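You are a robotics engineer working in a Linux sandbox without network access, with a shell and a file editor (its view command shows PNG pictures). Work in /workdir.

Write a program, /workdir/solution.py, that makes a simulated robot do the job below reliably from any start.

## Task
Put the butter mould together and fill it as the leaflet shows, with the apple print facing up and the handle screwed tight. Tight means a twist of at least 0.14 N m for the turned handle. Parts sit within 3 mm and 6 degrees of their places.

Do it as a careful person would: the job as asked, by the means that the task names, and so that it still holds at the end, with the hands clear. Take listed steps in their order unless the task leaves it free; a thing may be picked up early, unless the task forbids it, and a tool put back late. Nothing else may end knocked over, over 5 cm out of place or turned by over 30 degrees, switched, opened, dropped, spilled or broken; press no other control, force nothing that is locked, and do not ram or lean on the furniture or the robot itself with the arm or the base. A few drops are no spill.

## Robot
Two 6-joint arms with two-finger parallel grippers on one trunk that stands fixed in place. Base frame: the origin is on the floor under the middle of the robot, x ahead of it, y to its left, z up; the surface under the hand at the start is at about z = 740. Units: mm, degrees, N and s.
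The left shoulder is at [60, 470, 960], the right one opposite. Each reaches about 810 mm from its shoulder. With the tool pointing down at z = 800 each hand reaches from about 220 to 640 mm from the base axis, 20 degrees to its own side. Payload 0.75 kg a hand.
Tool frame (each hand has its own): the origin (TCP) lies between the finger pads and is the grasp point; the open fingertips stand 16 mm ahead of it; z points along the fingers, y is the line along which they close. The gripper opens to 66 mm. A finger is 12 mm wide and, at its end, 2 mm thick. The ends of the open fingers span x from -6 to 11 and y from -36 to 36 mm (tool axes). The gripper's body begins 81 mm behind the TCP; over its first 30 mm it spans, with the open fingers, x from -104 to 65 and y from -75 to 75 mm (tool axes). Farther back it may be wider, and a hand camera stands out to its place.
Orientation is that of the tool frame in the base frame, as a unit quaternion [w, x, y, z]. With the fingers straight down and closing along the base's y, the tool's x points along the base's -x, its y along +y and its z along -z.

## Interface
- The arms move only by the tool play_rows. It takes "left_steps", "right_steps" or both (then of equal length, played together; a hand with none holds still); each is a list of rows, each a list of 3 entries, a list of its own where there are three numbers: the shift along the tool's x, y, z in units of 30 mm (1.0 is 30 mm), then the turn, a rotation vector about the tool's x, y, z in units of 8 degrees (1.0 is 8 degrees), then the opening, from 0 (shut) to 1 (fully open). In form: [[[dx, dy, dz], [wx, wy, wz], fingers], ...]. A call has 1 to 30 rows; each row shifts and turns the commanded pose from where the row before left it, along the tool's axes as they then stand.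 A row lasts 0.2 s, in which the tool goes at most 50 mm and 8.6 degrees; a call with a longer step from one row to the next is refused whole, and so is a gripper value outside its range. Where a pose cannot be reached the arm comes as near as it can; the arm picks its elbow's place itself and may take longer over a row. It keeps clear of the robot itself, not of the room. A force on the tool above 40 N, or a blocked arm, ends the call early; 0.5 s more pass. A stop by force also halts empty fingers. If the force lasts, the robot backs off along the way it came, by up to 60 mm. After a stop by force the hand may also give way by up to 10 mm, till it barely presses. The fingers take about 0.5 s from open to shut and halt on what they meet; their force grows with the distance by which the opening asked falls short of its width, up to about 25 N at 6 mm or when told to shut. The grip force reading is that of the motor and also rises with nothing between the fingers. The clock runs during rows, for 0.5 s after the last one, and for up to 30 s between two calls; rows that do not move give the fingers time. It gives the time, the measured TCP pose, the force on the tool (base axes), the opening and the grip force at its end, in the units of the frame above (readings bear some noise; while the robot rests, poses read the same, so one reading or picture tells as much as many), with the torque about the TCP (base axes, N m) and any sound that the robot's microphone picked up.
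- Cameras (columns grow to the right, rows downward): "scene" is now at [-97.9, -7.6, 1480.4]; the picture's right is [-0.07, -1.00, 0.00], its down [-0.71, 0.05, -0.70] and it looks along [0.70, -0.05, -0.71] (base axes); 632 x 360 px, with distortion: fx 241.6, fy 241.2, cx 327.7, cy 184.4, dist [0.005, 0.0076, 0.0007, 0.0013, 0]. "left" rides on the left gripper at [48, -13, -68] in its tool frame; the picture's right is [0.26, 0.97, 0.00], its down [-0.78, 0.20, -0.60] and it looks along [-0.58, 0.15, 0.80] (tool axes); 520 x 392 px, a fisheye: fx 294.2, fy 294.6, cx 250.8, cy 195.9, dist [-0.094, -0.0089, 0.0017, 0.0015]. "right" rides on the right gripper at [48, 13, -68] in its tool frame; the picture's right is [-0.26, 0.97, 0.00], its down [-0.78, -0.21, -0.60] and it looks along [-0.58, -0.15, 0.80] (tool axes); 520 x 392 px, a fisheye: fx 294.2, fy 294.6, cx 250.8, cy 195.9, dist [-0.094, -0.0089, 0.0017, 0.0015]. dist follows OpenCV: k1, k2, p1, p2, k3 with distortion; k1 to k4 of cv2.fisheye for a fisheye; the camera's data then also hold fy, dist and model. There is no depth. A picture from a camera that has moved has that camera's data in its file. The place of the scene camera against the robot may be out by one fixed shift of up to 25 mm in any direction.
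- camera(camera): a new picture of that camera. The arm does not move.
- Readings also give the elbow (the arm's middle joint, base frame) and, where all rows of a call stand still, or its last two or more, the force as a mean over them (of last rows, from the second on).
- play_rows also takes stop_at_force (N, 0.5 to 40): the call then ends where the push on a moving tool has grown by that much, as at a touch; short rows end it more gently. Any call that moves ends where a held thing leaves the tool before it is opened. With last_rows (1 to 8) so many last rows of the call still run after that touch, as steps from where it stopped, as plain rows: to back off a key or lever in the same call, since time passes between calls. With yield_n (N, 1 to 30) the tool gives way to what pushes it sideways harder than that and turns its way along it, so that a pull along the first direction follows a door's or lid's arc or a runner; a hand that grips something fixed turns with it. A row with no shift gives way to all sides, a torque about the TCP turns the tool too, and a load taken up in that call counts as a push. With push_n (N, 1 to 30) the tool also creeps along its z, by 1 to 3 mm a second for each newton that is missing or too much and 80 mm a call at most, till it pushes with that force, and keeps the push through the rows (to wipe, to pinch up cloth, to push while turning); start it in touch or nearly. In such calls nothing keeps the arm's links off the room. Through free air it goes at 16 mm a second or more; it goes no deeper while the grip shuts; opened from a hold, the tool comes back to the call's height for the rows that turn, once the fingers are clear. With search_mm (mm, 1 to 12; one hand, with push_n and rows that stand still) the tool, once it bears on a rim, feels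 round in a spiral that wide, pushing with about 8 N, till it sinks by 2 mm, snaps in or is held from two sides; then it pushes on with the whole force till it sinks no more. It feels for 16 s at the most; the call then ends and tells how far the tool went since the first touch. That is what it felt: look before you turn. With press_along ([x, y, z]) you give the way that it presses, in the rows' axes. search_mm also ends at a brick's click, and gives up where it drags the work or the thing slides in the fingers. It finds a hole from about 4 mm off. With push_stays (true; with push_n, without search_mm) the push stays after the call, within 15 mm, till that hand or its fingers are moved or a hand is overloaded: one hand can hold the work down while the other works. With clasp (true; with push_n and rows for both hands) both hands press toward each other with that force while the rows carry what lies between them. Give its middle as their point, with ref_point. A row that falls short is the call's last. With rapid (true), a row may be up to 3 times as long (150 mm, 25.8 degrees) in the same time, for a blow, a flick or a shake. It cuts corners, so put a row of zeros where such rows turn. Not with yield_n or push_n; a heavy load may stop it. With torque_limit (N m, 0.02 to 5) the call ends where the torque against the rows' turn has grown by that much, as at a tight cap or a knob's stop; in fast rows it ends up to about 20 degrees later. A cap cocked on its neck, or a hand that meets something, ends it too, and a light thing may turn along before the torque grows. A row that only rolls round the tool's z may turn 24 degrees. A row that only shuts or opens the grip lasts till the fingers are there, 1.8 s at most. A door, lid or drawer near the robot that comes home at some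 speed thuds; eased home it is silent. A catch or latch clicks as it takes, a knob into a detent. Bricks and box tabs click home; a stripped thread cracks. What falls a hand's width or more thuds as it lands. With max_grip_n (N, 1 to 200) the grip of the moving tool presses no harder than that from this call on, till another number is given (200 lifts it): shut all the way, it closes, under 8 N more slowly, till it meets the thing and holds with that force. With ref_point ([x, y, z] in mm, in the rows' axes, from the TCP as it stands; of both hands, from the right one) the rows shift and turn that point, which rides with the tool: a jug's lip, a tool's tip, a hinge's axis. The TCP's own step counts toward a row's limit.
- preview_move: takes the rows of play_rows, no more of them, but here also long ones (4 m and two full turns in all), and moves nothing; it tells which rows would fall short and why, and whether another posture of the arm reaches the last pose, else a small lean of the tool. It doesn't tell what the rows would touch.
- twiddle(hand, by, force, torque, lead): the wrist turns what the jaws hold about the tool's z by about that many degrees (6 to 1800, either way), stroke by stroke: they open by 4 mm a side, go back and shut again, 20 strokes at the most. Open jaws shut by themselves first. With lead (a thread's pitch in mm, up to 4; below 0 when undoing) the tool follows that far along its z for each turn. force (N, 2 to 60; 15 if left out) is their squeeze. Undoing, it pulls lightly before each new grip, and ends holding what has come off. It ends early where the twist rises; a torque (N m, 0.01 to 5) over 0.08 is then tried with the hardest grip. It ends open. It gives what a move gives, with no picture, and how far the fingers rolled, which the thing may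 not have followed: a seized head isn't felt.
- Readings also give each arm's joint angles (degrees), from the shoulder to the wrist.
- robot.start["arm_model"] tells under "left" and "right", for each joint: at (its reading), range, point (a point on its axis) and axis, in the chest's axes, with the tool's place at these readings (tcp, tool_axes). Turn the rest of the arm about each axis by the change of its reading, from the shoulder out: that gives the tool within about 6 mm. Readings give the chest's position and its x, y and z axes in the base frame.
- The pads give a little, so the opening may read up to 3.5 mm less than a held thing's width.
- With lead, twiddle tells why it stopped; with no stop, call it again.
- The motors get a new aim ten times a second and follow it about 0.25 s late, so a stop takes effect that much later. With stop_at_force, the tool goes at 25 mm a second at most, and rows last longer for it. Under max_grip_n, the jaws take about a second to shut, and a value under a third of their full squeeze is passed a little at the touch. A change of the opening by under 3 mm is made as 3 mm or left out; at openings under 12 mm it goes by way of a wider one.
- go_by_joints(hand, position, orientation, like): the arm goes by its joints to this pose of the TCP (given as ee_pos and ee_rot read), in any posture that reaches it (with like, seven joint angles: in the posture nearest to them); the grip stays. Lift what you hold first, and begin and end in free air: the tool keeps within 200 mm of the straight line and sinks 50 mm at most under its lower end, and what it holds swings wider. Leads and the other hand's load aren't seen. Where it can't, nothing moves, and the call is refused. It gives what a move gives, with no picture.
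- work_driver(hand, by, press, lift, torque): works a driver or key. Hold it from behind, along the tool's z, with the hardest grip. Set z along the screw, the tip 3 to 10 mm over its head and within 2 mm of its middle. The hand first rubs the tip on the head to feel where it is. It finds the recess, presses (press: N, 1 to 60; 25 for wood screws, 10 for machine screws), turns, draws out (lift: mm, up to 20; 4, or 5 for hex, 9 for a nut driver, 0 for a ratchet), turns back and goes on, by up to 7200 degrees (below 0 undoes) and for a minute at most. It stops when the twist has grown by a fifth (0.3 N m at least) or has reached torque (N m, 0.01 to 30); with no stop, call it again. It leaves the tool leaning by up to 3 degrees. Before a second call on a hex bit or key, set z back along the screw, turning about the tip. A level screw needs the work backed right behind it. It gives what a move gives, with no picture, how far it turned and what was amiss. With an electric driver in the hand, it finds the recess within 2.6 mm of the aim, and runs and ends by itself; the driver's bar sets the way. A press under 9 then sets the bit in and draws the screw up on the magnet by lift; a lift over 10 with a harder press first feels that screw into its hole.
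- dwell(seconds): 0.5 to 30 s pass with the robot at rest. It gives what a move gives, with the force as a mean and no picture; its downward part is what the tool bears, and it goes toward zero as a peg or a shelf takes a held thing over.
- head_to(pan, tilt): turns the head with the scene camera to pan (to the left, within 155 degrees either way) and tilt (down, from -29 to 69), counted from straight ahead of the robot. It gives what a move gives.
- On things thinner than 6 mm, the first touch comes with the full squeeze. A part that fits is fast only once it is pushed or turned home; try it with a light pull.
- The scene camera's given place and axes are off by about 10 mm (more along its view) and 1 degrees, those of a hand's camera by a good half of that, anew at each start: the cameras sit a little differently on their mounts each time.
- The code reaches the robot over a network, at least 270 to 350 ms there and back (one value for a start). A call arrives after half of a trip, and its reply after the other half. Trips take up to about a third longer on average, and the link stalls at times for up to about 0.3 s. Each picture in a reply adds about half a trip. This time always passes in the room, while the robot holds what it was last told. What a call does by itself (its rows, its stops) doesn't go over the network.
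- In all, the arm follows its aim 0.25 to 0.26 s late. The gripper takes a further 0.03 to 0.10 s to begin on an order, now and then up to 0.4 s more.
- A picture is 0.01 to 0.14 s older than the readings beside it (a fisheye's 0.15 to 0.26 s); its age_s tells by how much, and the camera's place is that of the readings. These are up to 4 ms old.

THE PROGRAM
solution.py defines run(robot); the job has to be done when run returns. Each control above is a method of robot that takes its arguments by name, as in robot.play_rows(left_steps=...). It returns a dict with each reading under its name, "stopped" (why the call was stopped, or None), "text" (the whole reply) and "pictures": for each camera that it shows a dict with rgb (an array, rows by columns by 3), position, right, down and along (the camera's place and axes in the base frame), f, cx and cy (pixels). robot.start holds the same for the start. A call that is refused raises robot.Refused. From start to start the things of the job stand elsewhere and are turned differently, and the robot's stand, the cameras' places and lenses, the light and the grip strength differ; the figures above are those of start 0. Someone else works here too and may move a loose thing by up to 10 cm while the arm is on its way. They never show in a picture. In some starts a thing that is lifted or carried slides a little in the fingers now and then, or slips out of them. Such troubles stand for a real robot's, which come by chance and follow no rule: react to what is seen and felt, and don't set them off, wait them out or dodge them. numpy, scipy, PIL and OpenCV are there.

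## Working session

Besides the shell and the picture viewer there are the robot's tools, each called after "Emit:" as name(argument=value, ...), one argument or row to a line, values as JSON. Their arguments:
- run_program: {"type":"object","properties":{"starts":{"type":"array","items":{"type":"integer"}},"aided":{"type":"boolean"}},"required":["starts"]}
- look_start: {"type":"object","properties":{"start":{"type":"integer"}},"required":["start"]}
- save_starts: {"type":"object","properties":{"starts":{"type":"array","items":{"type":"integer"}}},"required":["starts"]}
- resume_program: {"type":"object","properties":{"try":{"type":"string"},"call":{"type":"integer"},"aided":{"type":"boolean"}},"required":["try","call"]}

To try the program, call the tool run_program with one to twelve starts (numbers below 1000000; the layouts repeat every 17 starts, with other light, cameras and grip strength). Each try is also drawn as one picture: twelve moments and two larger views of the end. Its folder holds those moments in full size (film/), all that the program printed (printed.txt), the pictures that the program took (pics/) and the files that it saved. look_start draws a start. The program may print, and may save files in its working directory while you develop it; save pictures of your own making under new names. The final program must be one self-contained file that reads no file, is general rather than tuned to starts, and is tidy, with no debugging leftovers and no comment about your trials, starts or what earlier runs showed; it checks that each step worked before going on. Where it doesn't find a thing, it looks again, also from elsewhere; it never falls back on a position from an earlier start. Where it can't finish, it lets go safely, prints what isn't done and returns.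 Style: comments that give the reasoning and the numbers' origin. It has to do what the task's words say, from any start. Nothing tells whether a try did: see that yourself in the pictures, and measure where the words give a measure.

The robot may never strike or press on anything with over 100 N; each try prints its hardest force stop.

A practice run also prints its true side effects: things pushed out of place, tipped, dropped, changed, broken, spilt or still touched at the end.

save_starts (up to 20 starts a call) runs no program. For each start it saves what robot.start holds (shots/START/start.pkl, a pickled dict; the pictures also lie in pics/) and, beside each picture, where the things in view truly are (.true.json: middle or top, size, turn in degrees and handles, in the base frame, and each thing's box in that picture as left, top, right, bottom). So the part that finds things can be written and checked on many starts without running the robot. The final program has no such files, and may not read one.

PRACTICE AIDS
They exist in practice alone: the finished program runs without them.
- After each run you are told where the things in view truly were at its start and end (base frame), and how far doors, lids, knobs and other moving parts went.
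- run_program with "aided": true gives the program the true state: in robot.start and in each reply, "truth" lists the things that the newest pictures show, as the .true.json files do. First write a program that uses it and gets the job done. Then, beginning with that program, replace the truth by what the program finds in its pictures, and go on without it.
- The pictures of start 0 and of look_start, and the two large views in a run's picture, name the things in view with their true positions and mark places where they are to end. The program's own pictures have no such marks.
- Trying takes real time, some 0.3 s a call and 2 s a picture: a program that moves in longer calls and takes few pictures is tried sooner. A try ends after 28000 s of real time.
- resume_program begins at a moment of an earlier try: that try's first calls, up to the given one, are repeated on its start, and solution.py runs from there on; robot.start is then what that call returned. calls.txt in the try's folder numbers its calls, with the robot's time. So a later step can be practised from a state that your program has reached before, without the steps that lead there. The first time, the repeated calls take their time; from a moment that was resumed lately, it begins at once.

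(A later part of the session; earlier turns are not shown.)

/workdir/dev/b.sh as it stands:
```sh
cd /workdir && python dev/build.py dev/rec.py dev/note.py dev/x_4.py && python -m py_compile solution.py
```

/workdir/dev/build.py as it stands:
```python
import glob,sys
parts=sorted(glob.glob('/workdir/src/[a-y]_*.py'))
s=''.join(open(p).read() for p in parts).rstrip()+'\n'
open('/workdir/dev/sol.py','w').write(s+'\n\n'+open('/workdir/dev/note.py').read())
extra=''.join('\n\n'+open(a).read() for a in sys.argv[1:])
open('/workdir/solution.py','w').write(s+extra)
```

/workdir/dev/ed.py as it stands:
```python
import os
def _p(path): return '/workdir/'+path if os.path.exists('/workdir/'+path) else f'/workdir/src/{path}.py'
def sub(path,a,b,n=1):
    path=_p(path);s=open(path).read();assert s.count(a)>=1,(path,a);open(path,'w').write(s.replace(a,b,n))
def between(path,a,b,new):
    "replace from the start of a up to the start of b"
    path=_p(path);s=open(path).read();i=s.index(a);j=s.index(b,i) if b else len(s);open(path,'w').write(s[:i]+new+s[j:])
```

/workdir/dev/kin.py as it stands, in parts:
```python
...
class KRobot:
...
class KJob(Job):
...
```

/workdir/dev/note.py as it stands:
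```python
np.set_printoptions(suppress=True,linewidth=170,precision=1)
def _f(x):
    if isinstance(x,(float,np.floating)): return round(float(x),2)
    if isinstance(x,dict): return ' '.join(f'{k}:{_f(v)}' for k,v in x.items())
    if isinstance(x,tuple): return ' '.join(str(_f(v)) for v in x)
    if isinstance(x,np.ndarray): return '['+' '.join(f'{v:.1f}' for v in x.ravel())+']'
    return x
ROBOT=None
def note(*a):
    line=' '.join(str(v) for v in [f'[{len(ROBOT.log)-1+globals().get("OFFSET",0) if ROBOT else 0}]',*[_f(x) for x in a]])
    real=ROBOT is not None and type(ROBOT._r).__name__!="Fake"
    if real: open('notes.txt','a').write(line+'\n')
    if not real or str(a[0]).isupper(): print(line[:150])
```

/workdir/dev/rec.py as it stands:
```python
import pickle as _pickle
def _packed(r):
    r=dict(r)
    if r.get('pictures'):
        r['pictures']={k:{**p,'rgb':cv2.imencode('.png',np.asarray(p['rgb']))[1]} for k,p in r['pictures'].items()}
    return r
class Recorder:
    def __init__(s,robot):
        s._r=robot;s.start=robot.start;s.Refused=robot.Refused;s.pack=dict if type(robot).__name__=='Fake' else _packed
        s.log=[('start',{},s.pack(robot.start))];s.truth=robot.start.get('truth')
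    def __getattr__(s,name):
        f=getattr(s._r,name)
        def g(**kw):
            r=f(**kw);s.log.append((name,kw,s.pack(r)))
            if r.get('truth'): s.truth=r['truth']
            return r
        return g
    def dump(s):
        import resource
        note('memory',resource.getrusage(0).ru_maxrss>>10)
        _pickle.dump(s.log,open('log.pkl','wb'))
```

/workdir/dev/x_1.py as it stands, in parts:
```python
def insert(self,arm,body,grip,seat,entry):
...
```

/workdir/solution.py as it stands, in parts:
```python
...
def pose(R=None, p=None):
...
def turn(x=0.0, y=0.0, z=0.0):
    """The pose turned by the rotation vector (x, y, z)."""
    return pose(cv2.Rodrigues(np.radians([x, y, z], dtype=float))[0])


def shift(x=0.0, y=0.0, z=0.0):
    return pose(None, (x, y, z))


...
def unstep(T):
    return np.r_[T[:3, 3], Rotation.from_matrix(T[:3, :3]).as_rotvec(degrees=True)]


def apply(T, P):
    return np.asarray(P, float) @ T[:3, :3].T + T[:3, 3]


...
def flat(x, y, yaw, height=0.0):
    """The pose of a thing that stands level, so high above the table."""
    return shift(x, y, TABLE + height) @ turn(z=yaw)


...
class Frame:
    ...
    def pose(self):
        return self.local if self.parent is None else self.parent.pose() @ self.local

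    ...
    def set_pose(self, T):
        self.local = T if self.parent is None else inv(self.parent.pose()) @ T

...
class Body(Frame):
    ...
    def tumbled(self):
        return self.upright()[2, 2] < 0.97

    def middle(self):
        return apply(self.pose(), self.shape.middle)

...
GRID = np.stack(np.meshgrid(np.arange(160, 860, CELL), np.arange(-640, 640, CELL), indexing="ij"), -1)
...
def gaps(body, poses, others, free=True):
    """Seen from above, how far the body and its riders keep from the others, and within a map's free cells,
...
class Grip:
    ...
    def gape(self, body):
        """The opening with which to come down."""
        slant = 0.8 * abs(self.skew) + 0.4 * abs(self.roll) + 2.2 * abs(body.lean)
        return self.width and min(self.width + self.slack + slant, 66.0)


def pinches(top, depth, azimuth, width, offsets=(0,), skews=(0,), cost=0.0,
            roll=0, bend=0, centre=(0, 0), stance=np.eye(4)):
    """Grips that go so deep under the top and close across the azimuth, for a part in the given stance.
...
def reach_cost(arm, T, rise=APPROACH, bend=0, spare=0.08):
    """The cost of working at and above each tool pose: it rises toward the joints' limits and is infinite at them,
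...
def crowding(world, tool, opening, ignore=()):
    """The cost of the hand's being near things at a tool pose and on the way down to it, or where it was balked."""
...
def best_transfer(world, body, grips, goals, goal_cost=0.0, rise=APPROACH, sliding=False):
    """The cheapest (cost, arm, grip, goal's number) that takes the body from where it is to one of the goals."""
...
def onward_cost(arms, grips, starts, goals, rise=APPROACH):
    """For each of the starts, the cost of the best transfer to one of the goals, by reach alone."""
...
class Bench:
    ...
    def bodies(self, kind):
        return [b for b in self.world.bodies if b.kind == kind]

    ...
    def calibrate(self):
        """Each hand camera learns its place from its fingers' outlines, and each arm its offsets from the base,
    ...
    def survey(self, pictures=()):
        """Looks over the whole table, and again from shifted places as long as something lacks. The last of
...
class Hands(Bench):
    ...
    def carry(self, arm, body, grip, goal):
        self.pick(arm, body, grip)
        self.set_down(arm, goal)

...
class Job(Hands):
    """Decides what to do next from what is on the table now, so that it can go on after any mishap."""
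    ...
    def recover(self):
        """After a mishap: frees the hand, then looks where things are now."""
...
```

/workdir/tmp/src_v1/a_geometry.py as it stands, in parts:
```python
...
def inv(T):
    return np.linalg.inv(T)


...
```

```bash
cd /workdir; cp tmp/solution_065.py solution.py; sed -n 300,380p src/h_job.py; cat dev/rt.py
```

```text
    def reach_for(self, arm, body, grip):
        """Brings the open fingers down round a part, steering by the hand's camera."""
        def above(height):
            T = body.upright() @ grip.before
            return shift(*height * way_up(T)) @ T

        def miss():
            return (arm.pose() - above(0))[:3, 3]

        top = apply(body.pose(), body.shape.points)[:, 2].max() - apply(above(0), (3.5, 0, 16))[2]
        arm.opening = grip.gape(body)
        self.go(arm, arm.joints_for(above(max(APPROACH, top + 15))))
        if body.kind == "handle" and body.parent is None:
            body.loosen([3, 3, 0, 0, 0, 3], axes=pose(None, body.middle()))  # it rolls
        self.confirm(arm, body)
        hover, landed = top + 9, np.clip(grip.depth - 3, 5, 12)
        for _ in range(4):
            if reach_cost(arm, above(1), spare=0.02) > 5:  # a nearer look may use up some of the plan's margins
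                raise Trouble(f"the {body.kind} has moved out of reach")
            arm.opening = grip.gape(body)
            arm.settle(above(hover))
            self.confirm(arm, body)
            if norm((arm.pose() - above(hover))[:2, 3]) > 4.5 or arm.opening < grip.gape(body):
                continue  # it has moved or tipped
            arm.line(above(0), 3)
            # A hand that stays high may have landed on the part, and correcting would only press on it.
            # If the next picture shows the part in its place again, it is the arm that lags.
            if miss()[2] < landed and norm(miss() * [1, 1, 0.5]) > 1.5:
                arm.settle(above(0), 1.5, 3)
            note("at grip", unstep(inv(above(0)) @ arm.pose()))
            if miss()[2] < 3.5 and norm(miss()) < 6:
                return
            landed = 12
        self.world.balked.append(above(0)[:3, 3])
        arm.balks += 1
        raise Trouble(f"the fingers do not get down to the {body.kind}")

    def ease_shut(self, arm, body, grip):
        """Narrows the fingers step by step, so that they turn a board square and upright without flinging it."""
        for width in np.arange(grip.width + 1, arm.opening - 3, 4)[::-1]:
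            with contextlib.suppress(Trouble):  # as the board turns off a finger, the robot may take it for dropped
                arm.set_opening(width)
        body.set_lean(0)

    def shut_on(self, arm, body, grip):
        self.homes.setdefault(body.root().kind, body.root().pose())
        if grip.skew or grip.roll or body.lean:
            self.ease_shut(arm, body, grip)
        arm.set_opening(0, max_grip_n=5.5 if body.kind == "butter" else 200)  # butter dents from 7 N on
        note("gripped", arm.width, arm.reply[arm.side + "_gripper_force"])
        if not -4 < arm.width - grip.width < 3:
            raise Trouble(f"the {body.kind} is not square between the fingers")

    def pick(self, arm, body, grip):
        self.reach_for(arm, body, grip)
        self.shut_on(arm, body, grip)
        # The pads square the part up and centre it; along them it stays where it was. Its rack turns with it.
        support, was = body.root(), body.pose()
        body.attach(arm.tool)
        body.local = step(unstep(body.local @ grip.before) * [1, 0, 1, 0, 1, 0]) @ inv(grip.after)
        body.loosen(np.array([1.0, 0.5, 1.0, 1.0, 1.5, 1.0]) * (2 if grip.skew else 1), [1, 0, 1, 0, 1, 0], arm.pose())
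        arm.held, arm.grip = body, grip
        self.world.handled[body.kind] += 1
        if support is not body:
            support.set_pose(was @ turn(z=0.9 * grip.skew) @ inv(was) @ support.pose())
            support.loosen((1.5 + abs(grip.skew) / 4) * ON_TABLE)
        height = max(FITS[body.kind].entry + 8, 30) if support is self.base and support is not body else 30
        arm.settle(shift(z=height) @ arm.pose(), 3.0, 4)  # the base's weight alone pulls the arm down by 25 mm
        # The trunk overhangs the table; what lay close to it is drawn 30 mm clear before it goes higher.
        points = apply(body.pose(), body.shape.points)
        out = TRUNK_FRONT + 30 - points[:, 0].min()
        points = np.vstack([points, apply(arm.pose(), hand_points(arm.width)[0])]) + [out, 0, 0]
        if out > 5 and clearance(self.world, points, [body]).min() > 3:
            arm.line(shift(out) @ arm.pose())
        self.check_hold(arm)

    def withdraw(self, arm):
        """Opens the fingers a little and takes them straight up."""
        held, arm.held = arm.width, None
        if arm.opening < held + 5:
"how far from the shoulder each kind can still be fetched, by its turn against the radial line"
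from kin import *
sol.note=lambda *a:None
for kind in sys.argv[1:]:
    out=[]
    for yaw in (range(0,181,15) if kind=='handle' else range(0,91,10)):
        J=KJob(KRobot());W=J.world;W.free=(GRID[...,0]>212)&(GRID[...,0]<850)&(abs(GRID[...,1])<600)
        b=Body(W,kind,None,np.eye(4),np.zeros(6));res=[]
        for grips in (MOVING_GRIPS[kind],SLIDING_GRIPS[kind]):
            before=np.array([g.before for g in grips]);best=0
            for r in range(800,560,-4):
                T=flat(60,-470,12)@shift(r)@turn(z=yaw)@(LYING if kind=='handle' else np.eye(4));b.set_pose(T)
                c=reach_cost(J.arms[1],T@before)
                if any(np.isfinite(crowding(W,T@before[i],grips[i].gape(b))) for i in np.nonzero(c<5)[0]): best=r;break
            res.append(best)
        out.append(f'{yaw}:{res[0]}/{res[1]}')
    print(kind,' '.join(out),flush=True)
```

```bash
cd /workdir; diff -ru tmp/src_bak13 src | head -260
```

```text
diff -ru tmp/src_bak13/g_plan.py src/g_plan.py
--- tmp/src_bak13/g_plan.py	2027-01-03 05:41:02.590096777 +0000
+++ src/g_plan.py	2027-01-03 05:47:02.744314393 +0000
@@ -63,13 +63,14 @@
     room between the open fingers and the part.
     """
 
-    def __init__(self, before, after, width, cost, depth=14, skew=0, bend=0, slack=16):
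+    def __init__(self, before, after, width, cost, depth=14, skew=0, roll=0, bend=0, slack=16):
         self.before, self.after, self.width, self.cost = before, after, width, cost
-        self.depth, self.skew, self.bend, self.slack = depth, skew, bend, slack
+        self.depth, self.skew, self.roll, self.bend, self.slack = depth, skew, roll, bend, slack
 
     def gape(self, body):
         """The opening with which to come down."""
-        return self.width and min(self.width + self.slack + 0.8 * abs(self.skew) + 2.2 * abs(body.lean), 66.0)
+        slant = 0.8 * abs(self.skew) + 0.4 * abs(self.roll) + 2.2 * abs(body.lean)
+        return self.width and min(self.width + self.slack + slant, 66.0)
 
 
 def pinches(top, depth, azimuth, width, offsets=(0,), skews=(0,), cost=0.0,
@@ -85,14 +86,14 @@
         place = inv(stance) @ shift(*centre, top - depth) @ turn(z=way) @ shift(offset)
         G = shift(0.5 * depth * np.tan(np.radians(lean))) @ leaning(lean)
         price = cost + abs(offset - offsets[0]) / 30 + (lean / 35) ** 2 + abs(skew) / 25 + 0.5 * bool(skew)
-        grips.append(Grip(place @ turn(z=skew) @ turn(x=roll) @ G, place @ G, width, price, depth, skew, bend))
+        grips.append(Grip(place @ turn(z=skew) @ turn(x=roll) @ G, place @ G, width, price, depth, skew, roll, bend))
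     return grips
 
 
-def pinches_round(xs, top, depth, width, cost):
+def pinches_round(xs, top, depth, width, cost, y=0):
     """Grips from all sides, for pegs; without a width, the shut fingers are set on the places."""
     return [g for x in xs for azimuth in range(0, 180, 15)
-            for g in pinches(top, depth, azimuth, width, cost=cost, centre=(x, 0))]
+            for g in pinches(top, depth, azimuth, width, cost=cost, centre=(x, y))]
 
 
 def pinches_lying(a, b, cost):
@@ -171,11 +172,13 @@
 TURNING_GRIPS["side"] += horn_grips()
 TURNING_GRIPS["press"] += pinches_tilted()
 TURNING_GRIPS["clamp"] += pinches_flat(90, 18.2, (27.3, 0))
-# Grips that only have to take a part to another place on the table; there a clamp can be held deep.
+# Grips that only have to take a part to another place on the table; there a clamp can be held deep. One that
+# stands broadside at the end of the arm's reach is met by a rolled hand, and tips into the fingers as they shut.
 MOVING_GRIPS = {
     **GRIPS,
     "clamp": [g for depth in (22, 18, 14)
-              for g in pinches(37, depth, 90, 10, (-16, -31, 0, 16), (0, -15, 15, -30, 30, -45, 45), (22 - depth) / 8)],
+              for g in pinches(37, depth, 90, 10, (-16, -31, 0, 16), (0, -15, 15, -30, 30, -45, 45), (22 - depth) / 8)]
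+    + [g for roll in (-30, 30) for g in pinches(37, 15, 90, 10, (-16, 0), (0, -15, 15, -30, 30), 6.0, roll)],
 }
 # Holds that are good enough for sliding a thing along the table. The print board can be hooked by a hole.
 SLIDING_GRIPS = {
@@ -189,17 +192,20 @@
     "handle": GRIPS["handle"] + pinches_lying((36.9, 16.7), (22.4, 16.7), 1.0)
     + pinches_lying((36.9, 16.7), (0, 12.8), 1.5),
 }
+# Broadside, the butter can be pinched only within 600 mm of the shoulder; end on, within 760. The shut fingers,
+# set beside either long face near either end, shove it round.
+SHOVES = {(end, face): pinches_round([35 * end], 44, 12, 0, 4.0, 36 * face) for end in (1, -1) for face in (1, -1)}
 APPROACH = 45.0  # a grip or a seat is come to from this far above
 
 
-def reach_cost(arm, T, rise=APPROACH, bend=0):
+def reach_cost(arm, T, rise=APPROACH, bend=0, spare=0.08):
     """The cost of working at and above each tool pose: it rises toward the joints' limits and is infinite at them,
     or where the hand would meet the table. With the elbow under 40 degrees, less than 15 mm of reach is to spare."""
     q, above = arm.joints_for(T), arm.joints_for(shift(z=max(rise, APPROACH)) @ T)
     room = np.minimum(joint_room(q), joint_room(above))
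     strain = np.maximum(max(bend, 40) - np.minimum(q, above)[..., 2], 0)
     cost = 2 * (1 - np.minimum(room, 1)) ** 2 + (strain / 7) ** 1.5
-    return np.where((room > 0.08) & (over_table(T) > 5), cost, np.inf)
+    return np.where((room > spare) & (over_table(T) > 5), cost, np.inf)
 
 
 @contextlib.contextmanager
@@ -237,6 +243,7 @@
             row[able] = here[able] + reach_cost(arm, goal @ after[able], rise, bend) + price
     # Crowding takes long to work out, so it is added to the cheapest transfers only.
     best, crowd, tries, able = (np.inf, None, None, None), {}, 1500, np.isfinite(costs)
+    ignore = [body] if sliding and body.kind == "handle" else []  # reckoned as a block, it has corners that it lacks
     for a, k, i in np.argwhere(able)[np.argsort(costs[able])]:
         if costs[a, k, i] >= best[0] or not tries:
             break
@@ -245,7 +252,7 @@
         if costs[a, k, i] + crowd[i] < best[0]:
             tries -= 1
             with supposing(body, goals[k]):
-                there = crowding(world, goals[k] @ after[i], grips[i].width and grips[i].width + 5)
+                there = crowding(world, goals[k] @ after[i], grips[i].width and grips[i].width + 5, ignore)
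             total, arm = costs[a, k, i] + crowd[i] + there, world.arms[a]
             if total < best[0] and sliding:  # a slide goes straight, so the wrist cannot unwind on the way
                 way = between(start @ before[i], goals[k] @ after[i], 10)
diff -ru tmp/src_bak13/h_job.py src/h_job.py
--- tmp/src_bak13/h_job.py	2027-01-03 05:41:02.589601855 +0000
+++ src/h_job.py	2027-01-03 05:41:02.618616431 +0000
@@ -315,7 +315,7 @@
         self.confirm(arm, body)
         hover, landed = top + 9, np.clip(grip.depth - 3, 5, 12)
         for _ in range(4):
-            if reach_cost(arm, above(0)) > 5:
+            if reach_cost(arm, above(1), spare=0.02) > 5:  # a nearer look may use up some of the plan's margins
                 raise Trouble(f"the {body.kind} has moved out of reach")
             arm.opening = grip.gape(body)
             arm.settle(above(hover))
@@ -344,7 +344,7 @@
 
     def shut_on(self, arm, body, grip):
         self.homes.setdefault(body.root().kind, body.root().pose())
-        if grip.skew or body.lean:
+        if grip.skew or grip.roll or body.lean:
             self.ease_shut(arm, body, grip)
         arm.set_opening(0, max_grip_n=5.5 if body.kind == "butter" else 200)  # butter dents from 7 N on
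         note("gripped", arm.width, arm.reply[arm.side + "_gripper_force"])
diff -ru tmp/src_bak13/i_steps.py src/i_steps.py
--- tmp/src_bak13/i_steps.py	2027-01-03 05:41:02.589802697 +0000
+++ src/i_steps.py	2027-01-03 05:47:02.744005254 +0000
@@ -32,7 +32,8 @@
             room = gaps(body, poses, self.world.bodies, self.world.free)
             poses, room = poses[room > 30], room[room > 30]
             cost = worth(poses) + norm(poses[:, :3, 3] - body.middle(), axis=1) / 300
-            cost += (poses[:, 2, 2] < 0.97) * ramp(room, 150, 30)  # to turn it upright, the hand comes in low
+            # To turn a part upright, the hand comes in low; with each move that did not help, room counts more.
+            cost += (poses[:, 2, 2] < 0.97) * ramp(room, 150, 30) * max(self.world.handled[body.kind], 1)
             best = np.argsort(cost)[:300]
             found.append((poses[best], cost[best]))
         return [np.concatenate(column) for column in zip(*found)]
@@ -40,16 +41,20 @@
     def slides(self, root):
         """Poses to which a thing can be slid without meeting others. A rack has to end within 50 mm and
         30 degrees of its home; 40 and 24 leave room for errors."""
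-        start, rack = root.pose(), "rack" in root.kind
-        origin = self.home(root) if rack else start
+        rack = "rack" in root.kind
+        origin = self.home(root) if rack else root.pose()
         middle = apply(origin, root.shape.middle)
         poses = np.array([shift(*middle) @ turn(z=way) @ shift(far) @ turn(z=spin - way) @ shift(*-middle) @ origin
                           for far in ((10, 25, 40) if rack else (25, 50, 80, 120)) for way in range(0, 360, 30)
                           for spin in ((0, -12, 12, -24, 24) if rack else (0, -20, 20, -40, 40))])
         if self.site is not None and root is not self.base and not rack:
             poses = self.off_site(root, poses)
-        ways = np.array([between(start, T, 4) for T in poses]).reshape(-1, 4, 4)
-        room = gaps(root, np.vstack([[start], ways]), self.world.bodies, self.world.free)
+        return self.unhindered(root, poses)
+
+    def unhindered(self, body, poses):
+        """The poses to which a thing has a clear way along the table."""
+        ways = np.array([between(body.pose(), T, 4) for T in poses]).reshape(-1, 4, 4)
+        room = gaps(body, np.vstack([[body.pose()], ways]), self.world.bodies, self.world.free)
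         return poses[room[1:].reshape(-1, 4).min(1) >= np.clip(room[0], CELL - 1, 10)]
 
     def bring_nearer(self, body, grips, goals, rise, direct):
@@ -70,21 +75,28 @@
             cost, stuck = worth(poses), direct == np.inf and now <= 16 and self.world.handled[body.kind] < 6
             return cost + np.where(cost < min(direct, now - 0.7), 0, 3 if stuck else np.inf)
 
+        def consider(act, member, holds, poses, cost):
+            transfer = best_transfer(self.world, member, holds, poses, cost, sliding=act == self.slide)
+            options.append((transfer, act, member, poses))
+
         root, options = body.root(), []
         if "rack" in root.kind:  # the slide may use up the turn that the rack is allowed
             grips = [g for g in grips if not g.skew]
         now = worth(body.upright()[None])[0]
-        if root is body or root is self.base:
-            spots, cost = self.spots(body, gainful)
-            holds = MOVING_GRIPS[body.kind] + (TURNING_GRIPS[body.kind] if body.tumbled() else [])
-            options.append((best_transfer(self.world, body, holds, spots, cost), self.carry, body, spots))
         if root is body or "rack" in root.kind:
             slides = self.slides(root) @ inv(root.pose())
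             cost = gainful(slides @ body.upright()) + (2 if root is body and root is not self.base else 0)
             for member in root.group()[root is not body:]:
-                poses = slides @ member.upright()
-                transfer = best_transfer(self.world, member, SLIDING_GRIPS[member.kind], poses, cost, sliding=True)
-                options.append((transfer, self.slide, member, poses))
+                consider(self.slide, member, SLIDING_GRIPS[member.kind], slides @ member.upright(), cost)
+        if body.kind == "butter" and now > 16 and root is body and not body.tumbled():
+            for (end, face), holds in SHOVES.items():  # shoved near one end, it swings about the other
+                swings = [shift(-50 * end) @ turn(z=-end * face * a) @ shift(50 * end) for a in range(20, 71, 10)]
+                poses = self.unhindered(body, body.pose() @ np.array(swings))
+                consider(self.slide, body, holds, poses, gainful(poses))
+        # A board stands more safely in its rack, so it is stood on the table only when nothing else serves.
+        if "rack" not in root.kind or min(direct, *(option[0][0] for option in options)) == np.inf:
+            holds = MOVING_GRIPS[body.kind] + (TURNING_GRIPS[body.kind] if body.tumbled() else [])
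+            consider(self.carry, body, self.sparing_rack(body, holds), *self.spots(body, gainful))
         (cost, arm, grip, k), act, member, poses = min(options, key=lambda option: option[0][0])
         note("nearer", body.kind, direct, cost, act.__name__, arm and (arm.side, unstep(inv(member.pose()) @ poses[k]), grip.skew))
         if cost >= 1.3 * direct:
```

```bash
cd /workdir; sh dev/b.sh >/dev/null 2>&1; cp tmp/solution_065.py solution.py; cd dev; cat > /tmp/c1.py <<'E'
import sys; sys.path.insert(0,'/workdir/dev')
from kin import *
sol.note=lambda *a:None
J=KJob(KRobot());W=J.world;W.free=(GRID[...,0]>212)&(GRID[...,0]<850)&(abs(GRID[...,1])<600)
b=Body(W,'clamp',None,np.eye(4),np.zeros(6))
for depth,skew,roll in ((22,45,0),(18,45,0),(14,45,0),(22,50,0),(18,50,0),(22,55,0),(18,55,0),(14,55,0),(22,60,0),(18,60,0),(14,60,0),(22,45,10),(22,45,15),(22,55,8)):
    grips=[g for r in {roll,-roll} for g in pinches(37,depth,90,10,(-16,-31,0,16),(-skew,skew),0,r)]
    before=np.array([g.before for g in grips])
    for r in range(800,560,-2):
        T=flat(60,-470,12)@shift(r)@turn(z=90);b.set_pose(T)
        c=reach_cost(J.arms[1],T@before)
        ok=[i for i in np.nonzero(c<5)[0] if np.isfinite(crowding(W,T@before[i],grips[i].gape(b)))]
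        if ok:
            g=grips[ok[0]];print(depth,skew,roll,'->',r,len(ok),'skew',g.skew,'roll',g.roll,'lean',round(np.degrees(np.arccos(-g.after[2,2]))),'tip',np.round(apply(g.before,(3.5,0,16))),'z',np.round(g.before[:3,2],2),'gape',g.gape(b));break
E
python /tmp/c1.py
```

```text
22 45 0 -> 704 2 skew -45 roll 0 lean 50 tip [-9. 22. 19.] z [-0.54 -0.54 -0.64] gape 62.0
18 45 0 -> 706 4 skew -45 roll 0 lean 45 tip [-6. 25. 23.] z [-0.5  -0.5  -0.71] gape 62.0
14 45 0 -> 710 2 skew -45 roll 0 lean 50 tip [-6. 25. 27.] z [-0.54 -0.54 -0.64] gape 62.0
22 50 0 -> 692 4 skew -50 roll 0 lean 45 tip [-8. 24. 19.] z [-0.54 -0.45 -0.71] gape 66.0
18 50 0 -> 696 2 skew -50 roll 0 lean 50 tip [-8. 24. 23.] z [-0.59 -0.49 -0.64] gape 66.0
22 55 0 -> 682 2 skew -55 roll 0 lean 45 tip [-9. 25. 19.] z [-0.58 -0.41 -0.71] gape 66.0
18 55 0 -> 684 4 skew -55 roll 0 lean 45 tip [-7. 26. 23.] z [-0.58 -0.41 -0.71] gape 66.0
14 55 0 -> 686 4 skew -55 roll 0 lean 45 tip [-6. 27. 27.] z [-0.58 -0.41 -0.71] gape 66.0
22 60 0 -> 668 2 skew -60 roll 0 lean 35 tip [-7. 27. 18.] z [-0.5  -0.29 -0.82] gape 66.0
18 60 0 -> 672 4 skew -60 roll 0 lean 40 tip [-7. 27. 22.] z [-0.56 -0.32 -0.77] gape 66.0
14 60 0 -> 674 4 skew -60 roll 0 lean 40 tip [-5. 28. 26.] z [-0.56 -0.32 -0.77] gape 66.0
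22 45 10 -> 724 4 skew -45 roll 10 lean 45 tip [-8. 24. 18.] z [-0.41 -0.59 -0.7 ] gape 66.0
22 45 15 -> 734 4 skew 45 roll -15 lean 40 tip [ 7. 25. 18.] z [ 0.31 -0.59 -0.74] gape 66.0
22 55 8 -> 702 4 skew -55 roll 8 lean 40 tip [-8. 26. 18.] z [-0.47 -0.46 -0.76] gape 66.0
```

```bash
cd /workdir/dev; sed -i 's/turn(z=90);b.set/turn(z=0);b.set/' /tmp/c1.py; python /tmp/c1.py
```

```text
22 45 0 -> 676 2 skew -45 roll 0 lean 50 tip [ 9. 25. 19.] z [ 0.54  0.54 -0.64] gape 62.0
18 45 0 -> 678 4 skew -45 roll 0 lean 45 tip [ 6. 22. 23.] z [ 0.5   0.5  -0.71] gape 62.0
14 45 0 -> 682 2 skew -45 roll 0 lean 50 tip [ 6. 22. 27.] z [ 0.54  0.54 -0.64] gape 62.0
22 50 0 -> 684 2 skew -50 roll 0 lean 45 tip [ 8. 23. 19.] z [ 0.54  0.45 -0.71] gape 66.0
18 50 0 -> 690 2 skew -50 roll 0 lean 50 tip [ 8. 23. 23.] z [ 0.59  0.49 -0.64] gape 66.0
22 55 0 -> 690 2 skew -55 roll 0 lean 50 tip [11. -8. 19.] z [ 0.63  0.44 -0.64] gape 66.0
18 55 0 -> 696 2 skew -55 roll 0 lean 45 tip [ 7. 21. 23.] z [ 0.58  0.41 -0.71] gape 66.0
14 55 0 -> 698 4 skew -55 roll 0 lean 50 tip [  7. -11.  27.] z [ 0.63  0.44 -0.64] gape 66.0
22 60 0 -> 682 2 skew -60 roll 0 lean 35 tip [  7. -12.  18.] z [ 0.5   0.29 -0.82] gape 66.0
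18 60 0 -> 700 2 skew -60 roll 0 lean 45 tip [  8. -12.  23.] z [ 0.61  0.35 -0.71] gape 66.0
14 60 0 -> 706 4 skew -60 roll 0 lean 50 tip [  7. -12.  27.] z [ 0.66  0.38 -0.64] gape 66.0
22 45 10 -> 696 4 skew 45 roll 10 lean 45 tip [  7. -24.  18.] z [ 0.59 -0.41 -0.7 ] gape 66.0
22 45 15 -> 704 8 skew -45 roll -15 lean 45 tip [ 7.  8. 18.] z [ 0.63  0.37 -0.68] gape 66.0
22 55 8 -> 706 2 skew 55 roll 8 lean 45 tip [  9. -23.  19.] z [ 0.64 -0.32 -0.7 ] gape 66.0
```

```bash
cd /workdir; cat > dev/x_11.py <<'E'
def _true(J):
    return [(np.round(t['centre']).tolist(),round(t['yaw']),round(t['tilt'])) for t in (J.robot.truth or []) if t['name']=='mould clamp']
def _at(h,r,yaw): return flat(60,-470,h)@shift(r)@turn(z=yaw)
def _work(J):
    J.survey(J.calibrate())
    for n,(skew,depth,roll) in enumerate(((55,18,0),(55,18,0),(55,18,0),(45,22,15),(45,22,15),(60,18,0),(60,18,0),(55,22,8))):
        up=[b for b in J.bodies('clamp') if not b.tumbled()]
        if not up: break
        body=min(up,key=lambda b:b.middle()[1])
        grips=[g for r in {roll,-roll} for g in pinches(37,depth,90,10,(-16,-31,0,16),(-skew,skew),0,r)]
        grips=[g for g in grips if -g.after[2,2]<0.72 and (not roll or abs(g.before[0,2])>np.sin(np.radians(skew))*np.hypot(*g.after[:2,2]))]
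        goals=np.array([_at(h,r,y) for h in ((0,3,6) if n%2 else (-3,-6,-9)) for r in (600,630) for y in range(0,360,15)])
        goals=goals[gaps(body,goals,J.world.bodies,J.world.free)>30]
        cost,arm,grip,k=best_transfer(J.world,body,grips,goals,onward_cost(J.arms,grips,goals,goals[::7]))
        note('TEST',skew,depth,roll,cost,arm and (grip.skew,grip.roll,np.round(apply(grip.after,(3.5,0,16)))))
        if not arm: continue
        try: J.carry(arm,body,grip,goals[k]);note('OK',unstep(inv(goals[k])@body.pose()),_true(J))
        except Trouble as t:
            note('TROUBLE',t,_true(J))
            with contextlib.suppress(Trouble): J.recover()
Job.work=_work
E
python dev/build.py dev/rec.py dev/note.py dev/x_4.py dev/x_11.py; cat dev/x_4.py | head -20; python -c "import ast;ast.parse(open('solution.py').read())"
```

```text
RESUME=None
def checkpoint(J):
    if not hasattr(J.robot,"_r") or type(J.robot._r).__name__=="Fake": return
    W=J.world;r=J.robot;J.robot=None
    for a in J.arms: a.robot=None;a.reply={k:v for k,v in a.reply.items() if k!='pictures'}
    class P(_pickle.Pickler):
        def persistent_id(s,o):
            if isinstance(o,type) and o.__name__ in globals() and globals()[o.__name__] is o: return ('g',o.__name__)
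            if isinstance(o,Shape): return ('s',[k for k,v in SHAPES.items() if v is o][0])
    P(open(f'ck{len(r.log)-1+OFFSET}.pkl','wb')).dump(J)
    J.robot=r
    for a in J.arms: a.robot=r
OFFSET=0
def restore(robot,path):
    global OFFSET
    class U(_pickle.Unpickler):
        def persistent_load(s,i): return globals()[i[1]] if i[0]=='g' else SHAPES[i[1]]
    J=U(open(path,'rb')).load();J.__dict__.setdefault('homes',{});J.__dict__.setdefault('failed_spots',[]);J.world.__dict__.setdefault('balked',[]);J.__dict__.setdefault('rightings',2);J.robot=robot;OFFSET=int(path.split('ck')[-1][:-4])
    for a in J.arms: a.robot=robot;a.__dict__.setdefault('balks',0)
    return J
```

Emit:
run_program(
  starts=[22,39,56],
  aided=true,
)

```text
start 22: the program ran to its end; ended at 559 s after 202 calls; force stops 0; side effects: none; picture: runs/067_start22/film.png
truly, at the start (base frame, mm): mould base middle [434.0, 87.0, 756.0], turned 129.0 degrees; apple print board middle [656.0, 431.0, 746.0], turned 88.0 degrees; grooved side middle [533.0, 359.0, 786.0], turned -95.0 degrees; end board middle [541.0, -102.0, 781.0], turned -7.0 degrees; mould clamp middle [725.0, -333.0, 759.0], turned -173.0 degrees; grooved side middle [589.0, 354.0, 786.0], turned 85.0 degrees; end board middle [592.0, -108.0, 781.0], turned -7.0 degrees; mould clamp middle [586.0, -230.0, 759.0], turned 153.0 degrees; butter block middle [440.0, -175.0, 769.0], turned -142.0 degrees; pressing board middle [305.0, 395.0, 755.0], turned -15.0 degrees; turned handle middle [457.0, -315.0, 757.0], turned 68.0 degrees; butter slate middle [452.0, -131.0, 743.0], turned -79.0 degrees; long rack middle [561.0, 356.0, 750.0], turned -95.0 degrees; short rack middle [566.0,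 -105.0, 750.0], turned -97.0 degrees; leaflet middle [802.0, 15.0, 873.0], turned -83.0 degrees
truly, at the end (base frame, mm): mould base middle [434.0, 87.0, 756.0], turned 129.0 degrees; apple print board middle [656.0, 431.0, 746.0], turned 88.0 degrees; grooved side middle [533.0, 359.0, 786.0], turned -95.0 degrees; end board middle [541.0, -102.0, 781.0], turned -7.0 degrees; mould clamp middle [669.0, -551.0, 745.0], turned -12.0 degrees; grooved side middle [589.0, 354.0, 786.0], turned 85.0 degrees; end board middle [592.0, -108.0, 781.0], turned -7.0 degrees; mould clamp middle [586.0, -230.0, 759.0], turned 153.0 degrees; butter block middle [440.0, -175.0, 769.0], turned -142.0 degrees; pressing board middle [305.0, 395.0, 755.0], turned -15.0 degrees; turned handle middle [457.0, -315.0, 757.0], turned 68.0 degrees
[60] TEST 55 18 0 9.41 -55 0 [-0.0 -7.0 23.0]
[96] OK [-3.8 0.1 0.0 0.0 0.0 0.6] [([643.0, -549.0, 759.0], 22, 0), ([586.0, -230.0, 759.0], 153, 0)]
[96] TEST 55 18 0 9.26 -55 0 [0.0 7.0 23.0]
[130] OK [4.0 -2.3 0.0 -0.0 -0.0 0.1] [([653.0, -455.0, 759.0], -150, 0), ([586.0, -230.0, 759.0], 153, 0)]
[130] TEST 55 18 0 9.41 -55 0 [-0.0 -7.0 23.0]
[164] OK [-3.6 1.4 0.0 0.0 0.0 0.0] [([646.0, -548.0, 759.0], 21, 0), ([586.0, -230.0, 759.0], 153, 0)]
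[164] TEST 45 22 15 8.23 -45 -15 [0.0 5.0 19.0]
[190] TROUBLE the clamp is not square between the fingers [([669.0, -551.0, 745.0], -12, 90), ([586.0, -230.0, 759.0], 153, 0)]
[198] LOST clamp
Stopped: zero-size array to reduction operation minimum which has no identity. Not done: the print is not in place; the side is not in place; the end is not in place; the clamp is not in place; the butter is not in place; the press is not in place; the handle is not in place; the handle is not tight.

start 39: the program ran to its end; ended at 828 s after 313 calls; force stops 0; side effects: none; picture: runs/067_start39/film.png
truly, at the start (base frame, mm): mould base middle [434.0, 87.0, 756.0], turned 129.0 degrees; apple print board middle [656.0, 431.0, 746.0], turned 88.0 degrees; grooved side middle [533.0, 359.0, 786.0], turned -95.0 degrees; end board middle [541.0, -102.0, 781.0], turned -7.0 degrees; mould clamp middle [725.0, -333.0, 759.0], turned -173.0 degrees; grooved side middle [589.0, 354.0, 786.0], turned 85.0 degrees; end board middle [592.0, -108.0, 781.0], turned -7.0 degrees; mould clamp middle [586.0, -230.0, 759.0], turned 153.0 degrees; butter block middle [440.0, -175.0, 769.0], turned -142.0 degrees; pressing board middle [305.0, 395.0, 755.0], turned -15.0 degrees; turned handle middle [457.0, -315.0, 757.0], turned 68.0 degrees; butter slate middle [452.0, -131.0, 743.0], turned -79.0 degrees; short rack middle [566.0, -105.0, 750.0], turned -97.0 degrees
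truly, at the end (base frame, mm): mould base middle [434.0, 87.0, 756.0], turned 129.0 degrees; apple print board middle [656.0, 431.0, 746.0], turned 88.0 degrees; grooved side middle [533.0, 359.0, 786.0], turned -95.0 degrees; end board middle [541.0, -102.0, 781.0], turned -7.0 degrees; mould clamp middle [693.0, -412.0, 759.0], turned 65.0 degrees; grooved side middle [589.0, 354.0, 786.0], turned 85.0 degrees; end board middle [592.0, -108.0, 781.0], turned -7.0 degrees; mould clamp middle [586.0, -230.0, 759.0], turned 153.0 degrees; butter block middle [440.0, -175.0, 769.0], turned -142.0 degrees; pressing board middle [305.0, 395.0, 755.0], turned -15.0 degrees; turned handle middle [457.0, -315.0, 757.0], turned 68.0 degrees
[60] TEST 55 18 0 10.17 -55 0 [-0.0 -7.0 23.0]
[91] OK [0.2 1.6 0.0 -0.0 0.0 0.1] [([697.0, -509.0, 759.0], 117, 0), ([586.0, -230.0, 759.0], 153, 0)]
[91] TEST 55 18 0 9.59 -55 0 [-0.0 -7.0 23.0]
[122] OK [1.4 1.6 0.0 -0.0 -0.0 -0.1] [([698.0, -478.0, 759.0], 119, 0), ([586.0, -230.0, 759.0], 153, 0)]
[122] TEST 55 18 0 9.63 -55 0 [-0.0 -7.0 23.0]
[154] OK [0.4 0.1 0.0 -0.0 -0.0 0.4] [([695.0, -510.0, 759.0], 117, 0), ([586.0, -230.0, 759.0], 153, 0)]
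[154] TEST 45 22 15 8.34 -45 -15 [-0.0 -5.0 19.0]
[187] OK [1.5 1.3 0.0 -0.0 -0.0 -0.1] [([698.0, -445.0, 759.0], 122, 0), ([586.0, -230.0, 759.0], 153, 0)]
[187] TEST 45 22 15 8.32 -45 -15 [-0.0 -5.0 19.0]
[217] OK [1.6 1.0 0.0 -0.0 0.0 -0.4] [([696.0, -511.0, 759.0], 116, 0), ([586.0, -230.0, 759.0], 153, 0)]
[217] TEST 60 18 0 9.48 -60 0 [-0.0 -7.0 23.0]
[251] OK [1.3 1.6 0.0 -0.0 -0.0 0.1] [([696.0, -444.0, 759.0], 123, 0), ([586.0, -230.0, 759.0], 153, 0)]
[251] TEST 60 18 0 9.51 -60 0 [-0.0 -7.0 23.0]
[283] OK [-0.1 1.9 -0.0 -0.0 0.0 0.8] [([695.0, -509.0, 759.0], 117, 0), ([586.0, -230.0, 759.0], 153, 0)]
[283] TEST 55 22 8 8.92 -55 -8 [-0.0 -5.0 19.0]
[312] OK [0.7 0.5 0.0 -0.0 -0.0 -0.4] [([693.0, -412.0, 759.0], 65, 0), ([586.0, -230.0, 759.0], 153, 0)]
The mould is put together and filled, and its handle is tight.

start 56: the program ran to its end; ended at 836 s after 321 calls; force stops 0; side effects: none; picture: runs/067_start56/film.png
truly, at the start (base frame, mm): mould base middle [434.0, 87.0, 756.0], turned 129.0 degrees; apple print board middle [656.0, 431.0, 746.0], turned 88.0 degrees; grooved side middle [533.0, 359.0, 786.0], turned -95.0 degrees; end board middle [541.0, -102.0, 781.0], turned -7.0 degrees; mould clamp middle [725.0, -333.0, 759.0], turned -173.0 degrees; grooved side middle [589.0, 354.0, 786.0], turned 85.0 degrees; end board middle [592.0, -108.0, 781.0], turned -7.0 degrees; mould clamp middle [586.0, -230.0, 759.0], turned 153.0 degrees; butter block middle [440.0, -175.0, 769.0], turned -142.0 degrees; pressing board middle [305.0, 395.0, 755.0], turned -15.0 degrees; turned handle middle [457.0, -315.0, 757.0], turned 68.0 degrees; butter slate middle [452.0, -131.0, 743.0], turned -79.0 degrees; short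 rack middle [566.0, -105.0, 750.0], turned -97.0 degrees; long rack middle [561.0, 356.0, 750.0], turned -95.0 degrees
truly, at the end (base frame, mm): mould base middle [434.0, 87.0, 756.0], turned 129.0 degrees; apple print board middle [656.0, 431.0, 746.0], turned 88.0 degrees; grooved side middle [533.0, 359.0, 786.0], turned -95.0 degrees; end board middle [541.0, -102.0, 781.0], turned -7.0 degrees; mould clamp middle [687.0, -397.0, 759.0], turned 66.0 degrees; grooved side middle [589.0, 354.0, 786.0], turned 85.0 degrees; end board middle [592.0, -108.0, 781.0], turned -7.0 degrees; mould clamp middle [586.0, -230.0, 759.0], turned 153.0 degrees; butter block middle [440.0, -175.0, 769.0], turned -142.0 degrees; pressing board middle [305.0, 395.0, 755.0], turned -15.0 degrees; turned handle middle [457.0, -315.0, 757.0], turned 68.0 degrees
[60] TEST 55 18 0 10.07 -55 0 [-0.0 -7.0 23.0]
[92] OK [1.0 2.7 0.0 -0.0 -0.0 -0.3] [([692.0, -496.0, 759.0], 117, 0), ([586.0, -230.0, 759.0], 153, 0)]
[92] TEST 55 18 0 9.69 -55 0 [-0.0 -7.0 23.0]
[125] OK [1.0 0.7 0.0 -0.0 -0.0 -0.5] [([691.0, -430.0, 759.0], 123, 0), ([586.0, -230.0, 759.0], 153, 0)]
[125] TEST 55 18 0 9.7 -55 0 [-0.0 -7.0 23.0]
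[156] OK [2.7 1.0 0.0 -0.0 0.0 -0.8] [([692.0, -498.0, 759.0], 116, 0), ([586.0, -230.0, 759.0], 153, 0)]
[156] TEST 45 22 15 8.35 -45 -15 [-0.0 -5.0 19.0]
[189] OK [1.8 1.7 0.0 -0.0 -0.0 -0.2] [([691.0, -431.0, 759.0], 123, 1), ([586.0, -230.0, 759.0], 153, 0)]
[189] TEST 45 22 15 8.38 -45 -15 [-0.0 -5.0 19.0]
[223] OK [3.1 0.9 0.0 -0.0 0.0 -0.6] [([692.0, -498.0, 759.0], 117, 0), ([586.0, -230.0, 759.0], 153, 0)]
[223] TEST 60 18 0 9.54 -60 0 [-0.0 -7.0 23.0]
[255] OK [2.2 1.1 0.0 -0.0 0.0 -0.8] [([690.0, -432.0, 759.0], 123, 0), ([586.0, -230.0, 759.0], 153, 0)]
[255] TEST 60 18 0 9.54 -60 0 [-0.0 -7.0 23.0]
[289] OK [1.3 -0.0 0.0 -0.0 0.0 -0.9] [([689.0, -497.0, 759.0], 116, 0), ([586.0, -230.0, 759.0], 153, 0)]
[289] TEST 55 22 8 8.93 -55 -8 [-0.0 -5.0 19.0]
[320] OK [-0.4 0.7 0.0 -0.0 -0.0 -0.4] [([687.0, -397.0, 759.0], 66, 0), ([586.0, -230.0, 759.0], 153, 0)]
The mould is put together and filled, and its handle is tight.
```

```bash
cd /workdir/dev; python - <<'E'
from ed import *
sub('g_plan','''depth=14, skew=0, roll=0, bend=0, slack=16):''','''depth=14, skew=0, bend=0, slack=16):''')
sub('g_plan','''self.depth, self.skew, self.roll, self.bend, self.slack = depth, skew, roll, bend, slack''','''self.depth, self.skew, self.bend, self.slack = depth, skew, bend, slack''')
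sub('g_plan','''        slant = 0.8 * abs(self.skew) + 0.4 * abs(self.roll) + 2.2 * abs(body.lean)
        return self.width and min(self.width + self.slack + slant, 66.0)
''','''        return self.width and min(self.width + self.slack + 0.8 * abs(self.skew) + 2.2 * abs(body.lean), 66.0)
''')
sub('g_plan','''width, price, depth, skew, roll, bend))''','''width, price, depth, skew, bend))''')
sub('g_plan','''# stands broadside at the end of the arm's reach is met by a rolled hand, and tips into the fingers as they shut.
''','''# stands broadside at the end of the arm's reach is met as far askew as the open fingers allow.
''')
sub('g_plan','''    + [g for roll in (-30, 30) for g in pinches(37, 15, 90, 10, (-16, 0), (0, -15, 15, -30, 30), 6.0, roll)],
''','''    + pinches(37, 18, 90, 10, (-16, 0), (-60, 60), 2.0),
''')
sub('h_job','if grip.skew or grip.roll or body.lean:','if grip.skew or body.lean:')
E
cd ..; sh dev/b.sh; cp tmp/solution_065.py solution.py; cd dev; python rt.py clamp; time python kin.py 2>&1 | tail -22; cat fz4.py
```

```text
clamp 0:700/700 10:716/716 20:724/724 30:740/740 40:752/752 50:756/756 60:760/760 70:760/760 80:764/764 90:764/764
   done 18 acts 3714 rows 11 s
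layout 14
   site 213 [340.0 0.0 120.0] 1.6 []
   nearer base 4.11 1.62 slide left [116.4 -29.0 0.0 0.0 0.0 20.0] 0
   site 213 [340.0 0.0 120.0] 1.6 []
   nearer handle inf 1.1 carry right [-17.0 1.7 11.3 58.9 75.3 58.9] 0
   done 14 acts 3126 rows 8 s
layout 15
   site 19 [300.0 -40.0 90.0] 1.54 ['butter']
   nearer butter inf 4.71 carry right [21.6 211.1 0.0 0.0 0.0 -8.0] 0
   site 19 [300.0 -40.0 90.0] 1.54 []
   nearer print inf 7.49 slide left [-79.7 -7.0 0.0 0.0 0.0 20.0] 0
   nearer handle inf 1.67 carry right [-17.0 -68.9 78.9 122.0 10.7 122.0] 0
   done 15 acts 3360 rows 10 s
layout 16
   site 19 [300.0 -40.0 90.0] 1.54 []
   plan print 5.7 right [-38.3 0.0 21.5 0.0 145.0 0.0] 0
   nearer print 5.7 6.1 slide left [24.9 117.4 0.0 0.0 0.0 40.0] 0
   plan clamp 6.67 right [0.0 18.6 44.5 107.3 107.3 -33.8] -30
   nearer clamp 6.67 5.43 carry right [91.4 183.8 0.0 -0.0 -0.0 -146.0] -30
   nearer handle inf 1.08 carry right [-17.0 10.9 10.3 125.8 3.3 125.8] 0
   done 15 acts 3340 rows 9 s
"planner fuzz: the loose things are turned anew, jittered, and two of them swap places"
from kin import *
log=[]
def note(*a):
    if a[0]=='nearer' and a[3]<1.3*a[2]: log.append(f'{a[1]}:{a[4][0]}{a[3]:.0f}')
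sol.note=note
def survey(s): pass
KJob.survey=survey
if sys.argv[1]=='gaps':
    for s in range(17):
        J=mk(s);W=J.world
        print(s,[(b.kind,round(gaps(b,b.pose()[None],[o for o in W.bodies if {o.kind,b.kind}!={'butter','slate'}])[0])) for b in W.bodies if b.parent is None and b.kind in COUNTS])
    sys.exit()
for seed in (range(int(sys.argv[1]),int(sys.argv[2])) if sys.argv[1]!='l' else map(int,sys.argv[2:])):
    rng=np.random.default_rng(seed);J=mk(seed%17);W=J.world;t0=time.time();log.clear()
    loose=[b for b in W.bodies if b.parent is None and b.kind in FITS];places=[b.middle()[:2] for b in loose]
    i,j=rng.choice(len(loose),2,replace=False);places[i],places[j]=places[j],places[i]
    placed=[b for b in W.bodies if b not in loose];free=(GRID[...,0]>212)&(GRID[...,0]<790)&(abs(GRID[...,1])<600)&(W.relief==0)
    for b,p in zip(loose,places):
        for n in range(3000):
            q=p+rng.normal(size=2)*(15+n/10);T=flat(*q,rng.uniform(0,360))@(LYING if b.kind=='handle' else np.eye(4))
            if min(np.hypot(q[0]-60,abs(q[1])-470),999)<715 and gaps(b,T[None],placed,free)[0]>=16: break
        b.set_pose(T);placed.append(b)
    where={id(b):(b.kind,b.middle()[:2].round().tolist(),round(np.hypot(b.middle()[0]-60,abs(b.middle()[1])-470)),round(wrap(2*(heading(b.pose()[:3,2 if b.kind=='handle' else 0])-heading(b.middle()-SHOULDER[J.nearest_arm(b.middle()).side])))/2)) for b in loose}
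    try:
        for n in range(30):
            if not J.advance(): break
        res='done' if n<29 else 'LOOP'
    except Trouble as e: res='TROUBLE '+str(e)+str([v for v in where.values() if v[0] in str(e)])
    print(seed,res,n,round(time.time()-t0),'s',' '.join(log),flush=True)
real	2m39.624s
user	3m20.932s
sys	0m2.277s
```

```bash
cd /workdir/dev; nproc; (python kin.py > /tmp/kin.txt 2>&1 &) ; (python fz4.py 0 17 > /tmp/fz_a.txt 2>&1 &); python final.py; cd ..; wc -l solution.py; md5sum solution.py; awk 'length>120' solution.py | wc -l; grep -n "note(\|truth\|pickle\|open(" solution.py | head; sleep 330; grep -c done /tmp/kin.txt; grep -A8 "layout 5$" /tmp/kin.txt; cat /tmp/fz_a.txt
```

```text
2
unused def run
2463 lines; longest 120 over 130: 0
2462 solution.py
3d6fd1341da74fb8637576b5cb90fbc9  solution.py
0
17
layout 5
   site 19 [300.0 -40.0 90.0] 1.54 []
   plan print 3.45 left [39.5 0.0 19.6 -0.0 -175.0 -0.0] 0
   plan clamp 8.43 right [0.0 19.2 44.2 104.1 104.1 -37.9] -45
   nearer clamp 8.43 7.09 carry right [167.2 7.7 0.0 0.0 0.0 -37.0] -45
   nearer handle inf 1.09 carry right [-17.0 -6.4 2.2 63.4 72.9 63.4] 0
   done 14 acts 3093 rows 10 s
layout 6
   site 358 [380.0 -40.0 135.0] 1.74 []
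0 done 17 18 s press:c4 base:s4 side:s2 handle:c5 handle:c1
1 done 18 15 s base:s1 end:s5 clamp:c6 clamp:c6 handle:c8 handle:c3
2 done 15 11 s print:c5 base:s4 handle:c1
3 done 14 10 s handle:c6 handle:c1
4 done 15 11 s butter:c6 handle:c8 handle:c1
5 done 15 11 s print:s5 clamp:c5 handle:c1
6 done 15 8 s side:s2 clamp:c5 handle:c2
7 TROUBLE the butter is out of reach[('butter', [729.0, 382.0], 675, -77)] 10 8 s end:s2 clamp:c4
8 done 15 11 s clamp:c4 base:s3 handle:c1
9 done 16 9 s base:s4 end:s2 handle:c8 handle:c1
10 done 15 13 s print:c4 base:s3 handle:c1
11 done 13 7 s handle:c1
12 done 15 12 s clamp:c5 clamp:c6 handle:c1
13 done 17 13 s print:c5 base:s2 end:s1 handle:c5 handle:c1
14 done 14 8 s base:s2 handle:c1
15 done 15 13 s butter:c5 print:s5 handle:c1
16 done 14 8 s clamp:c6 handle:c1
```

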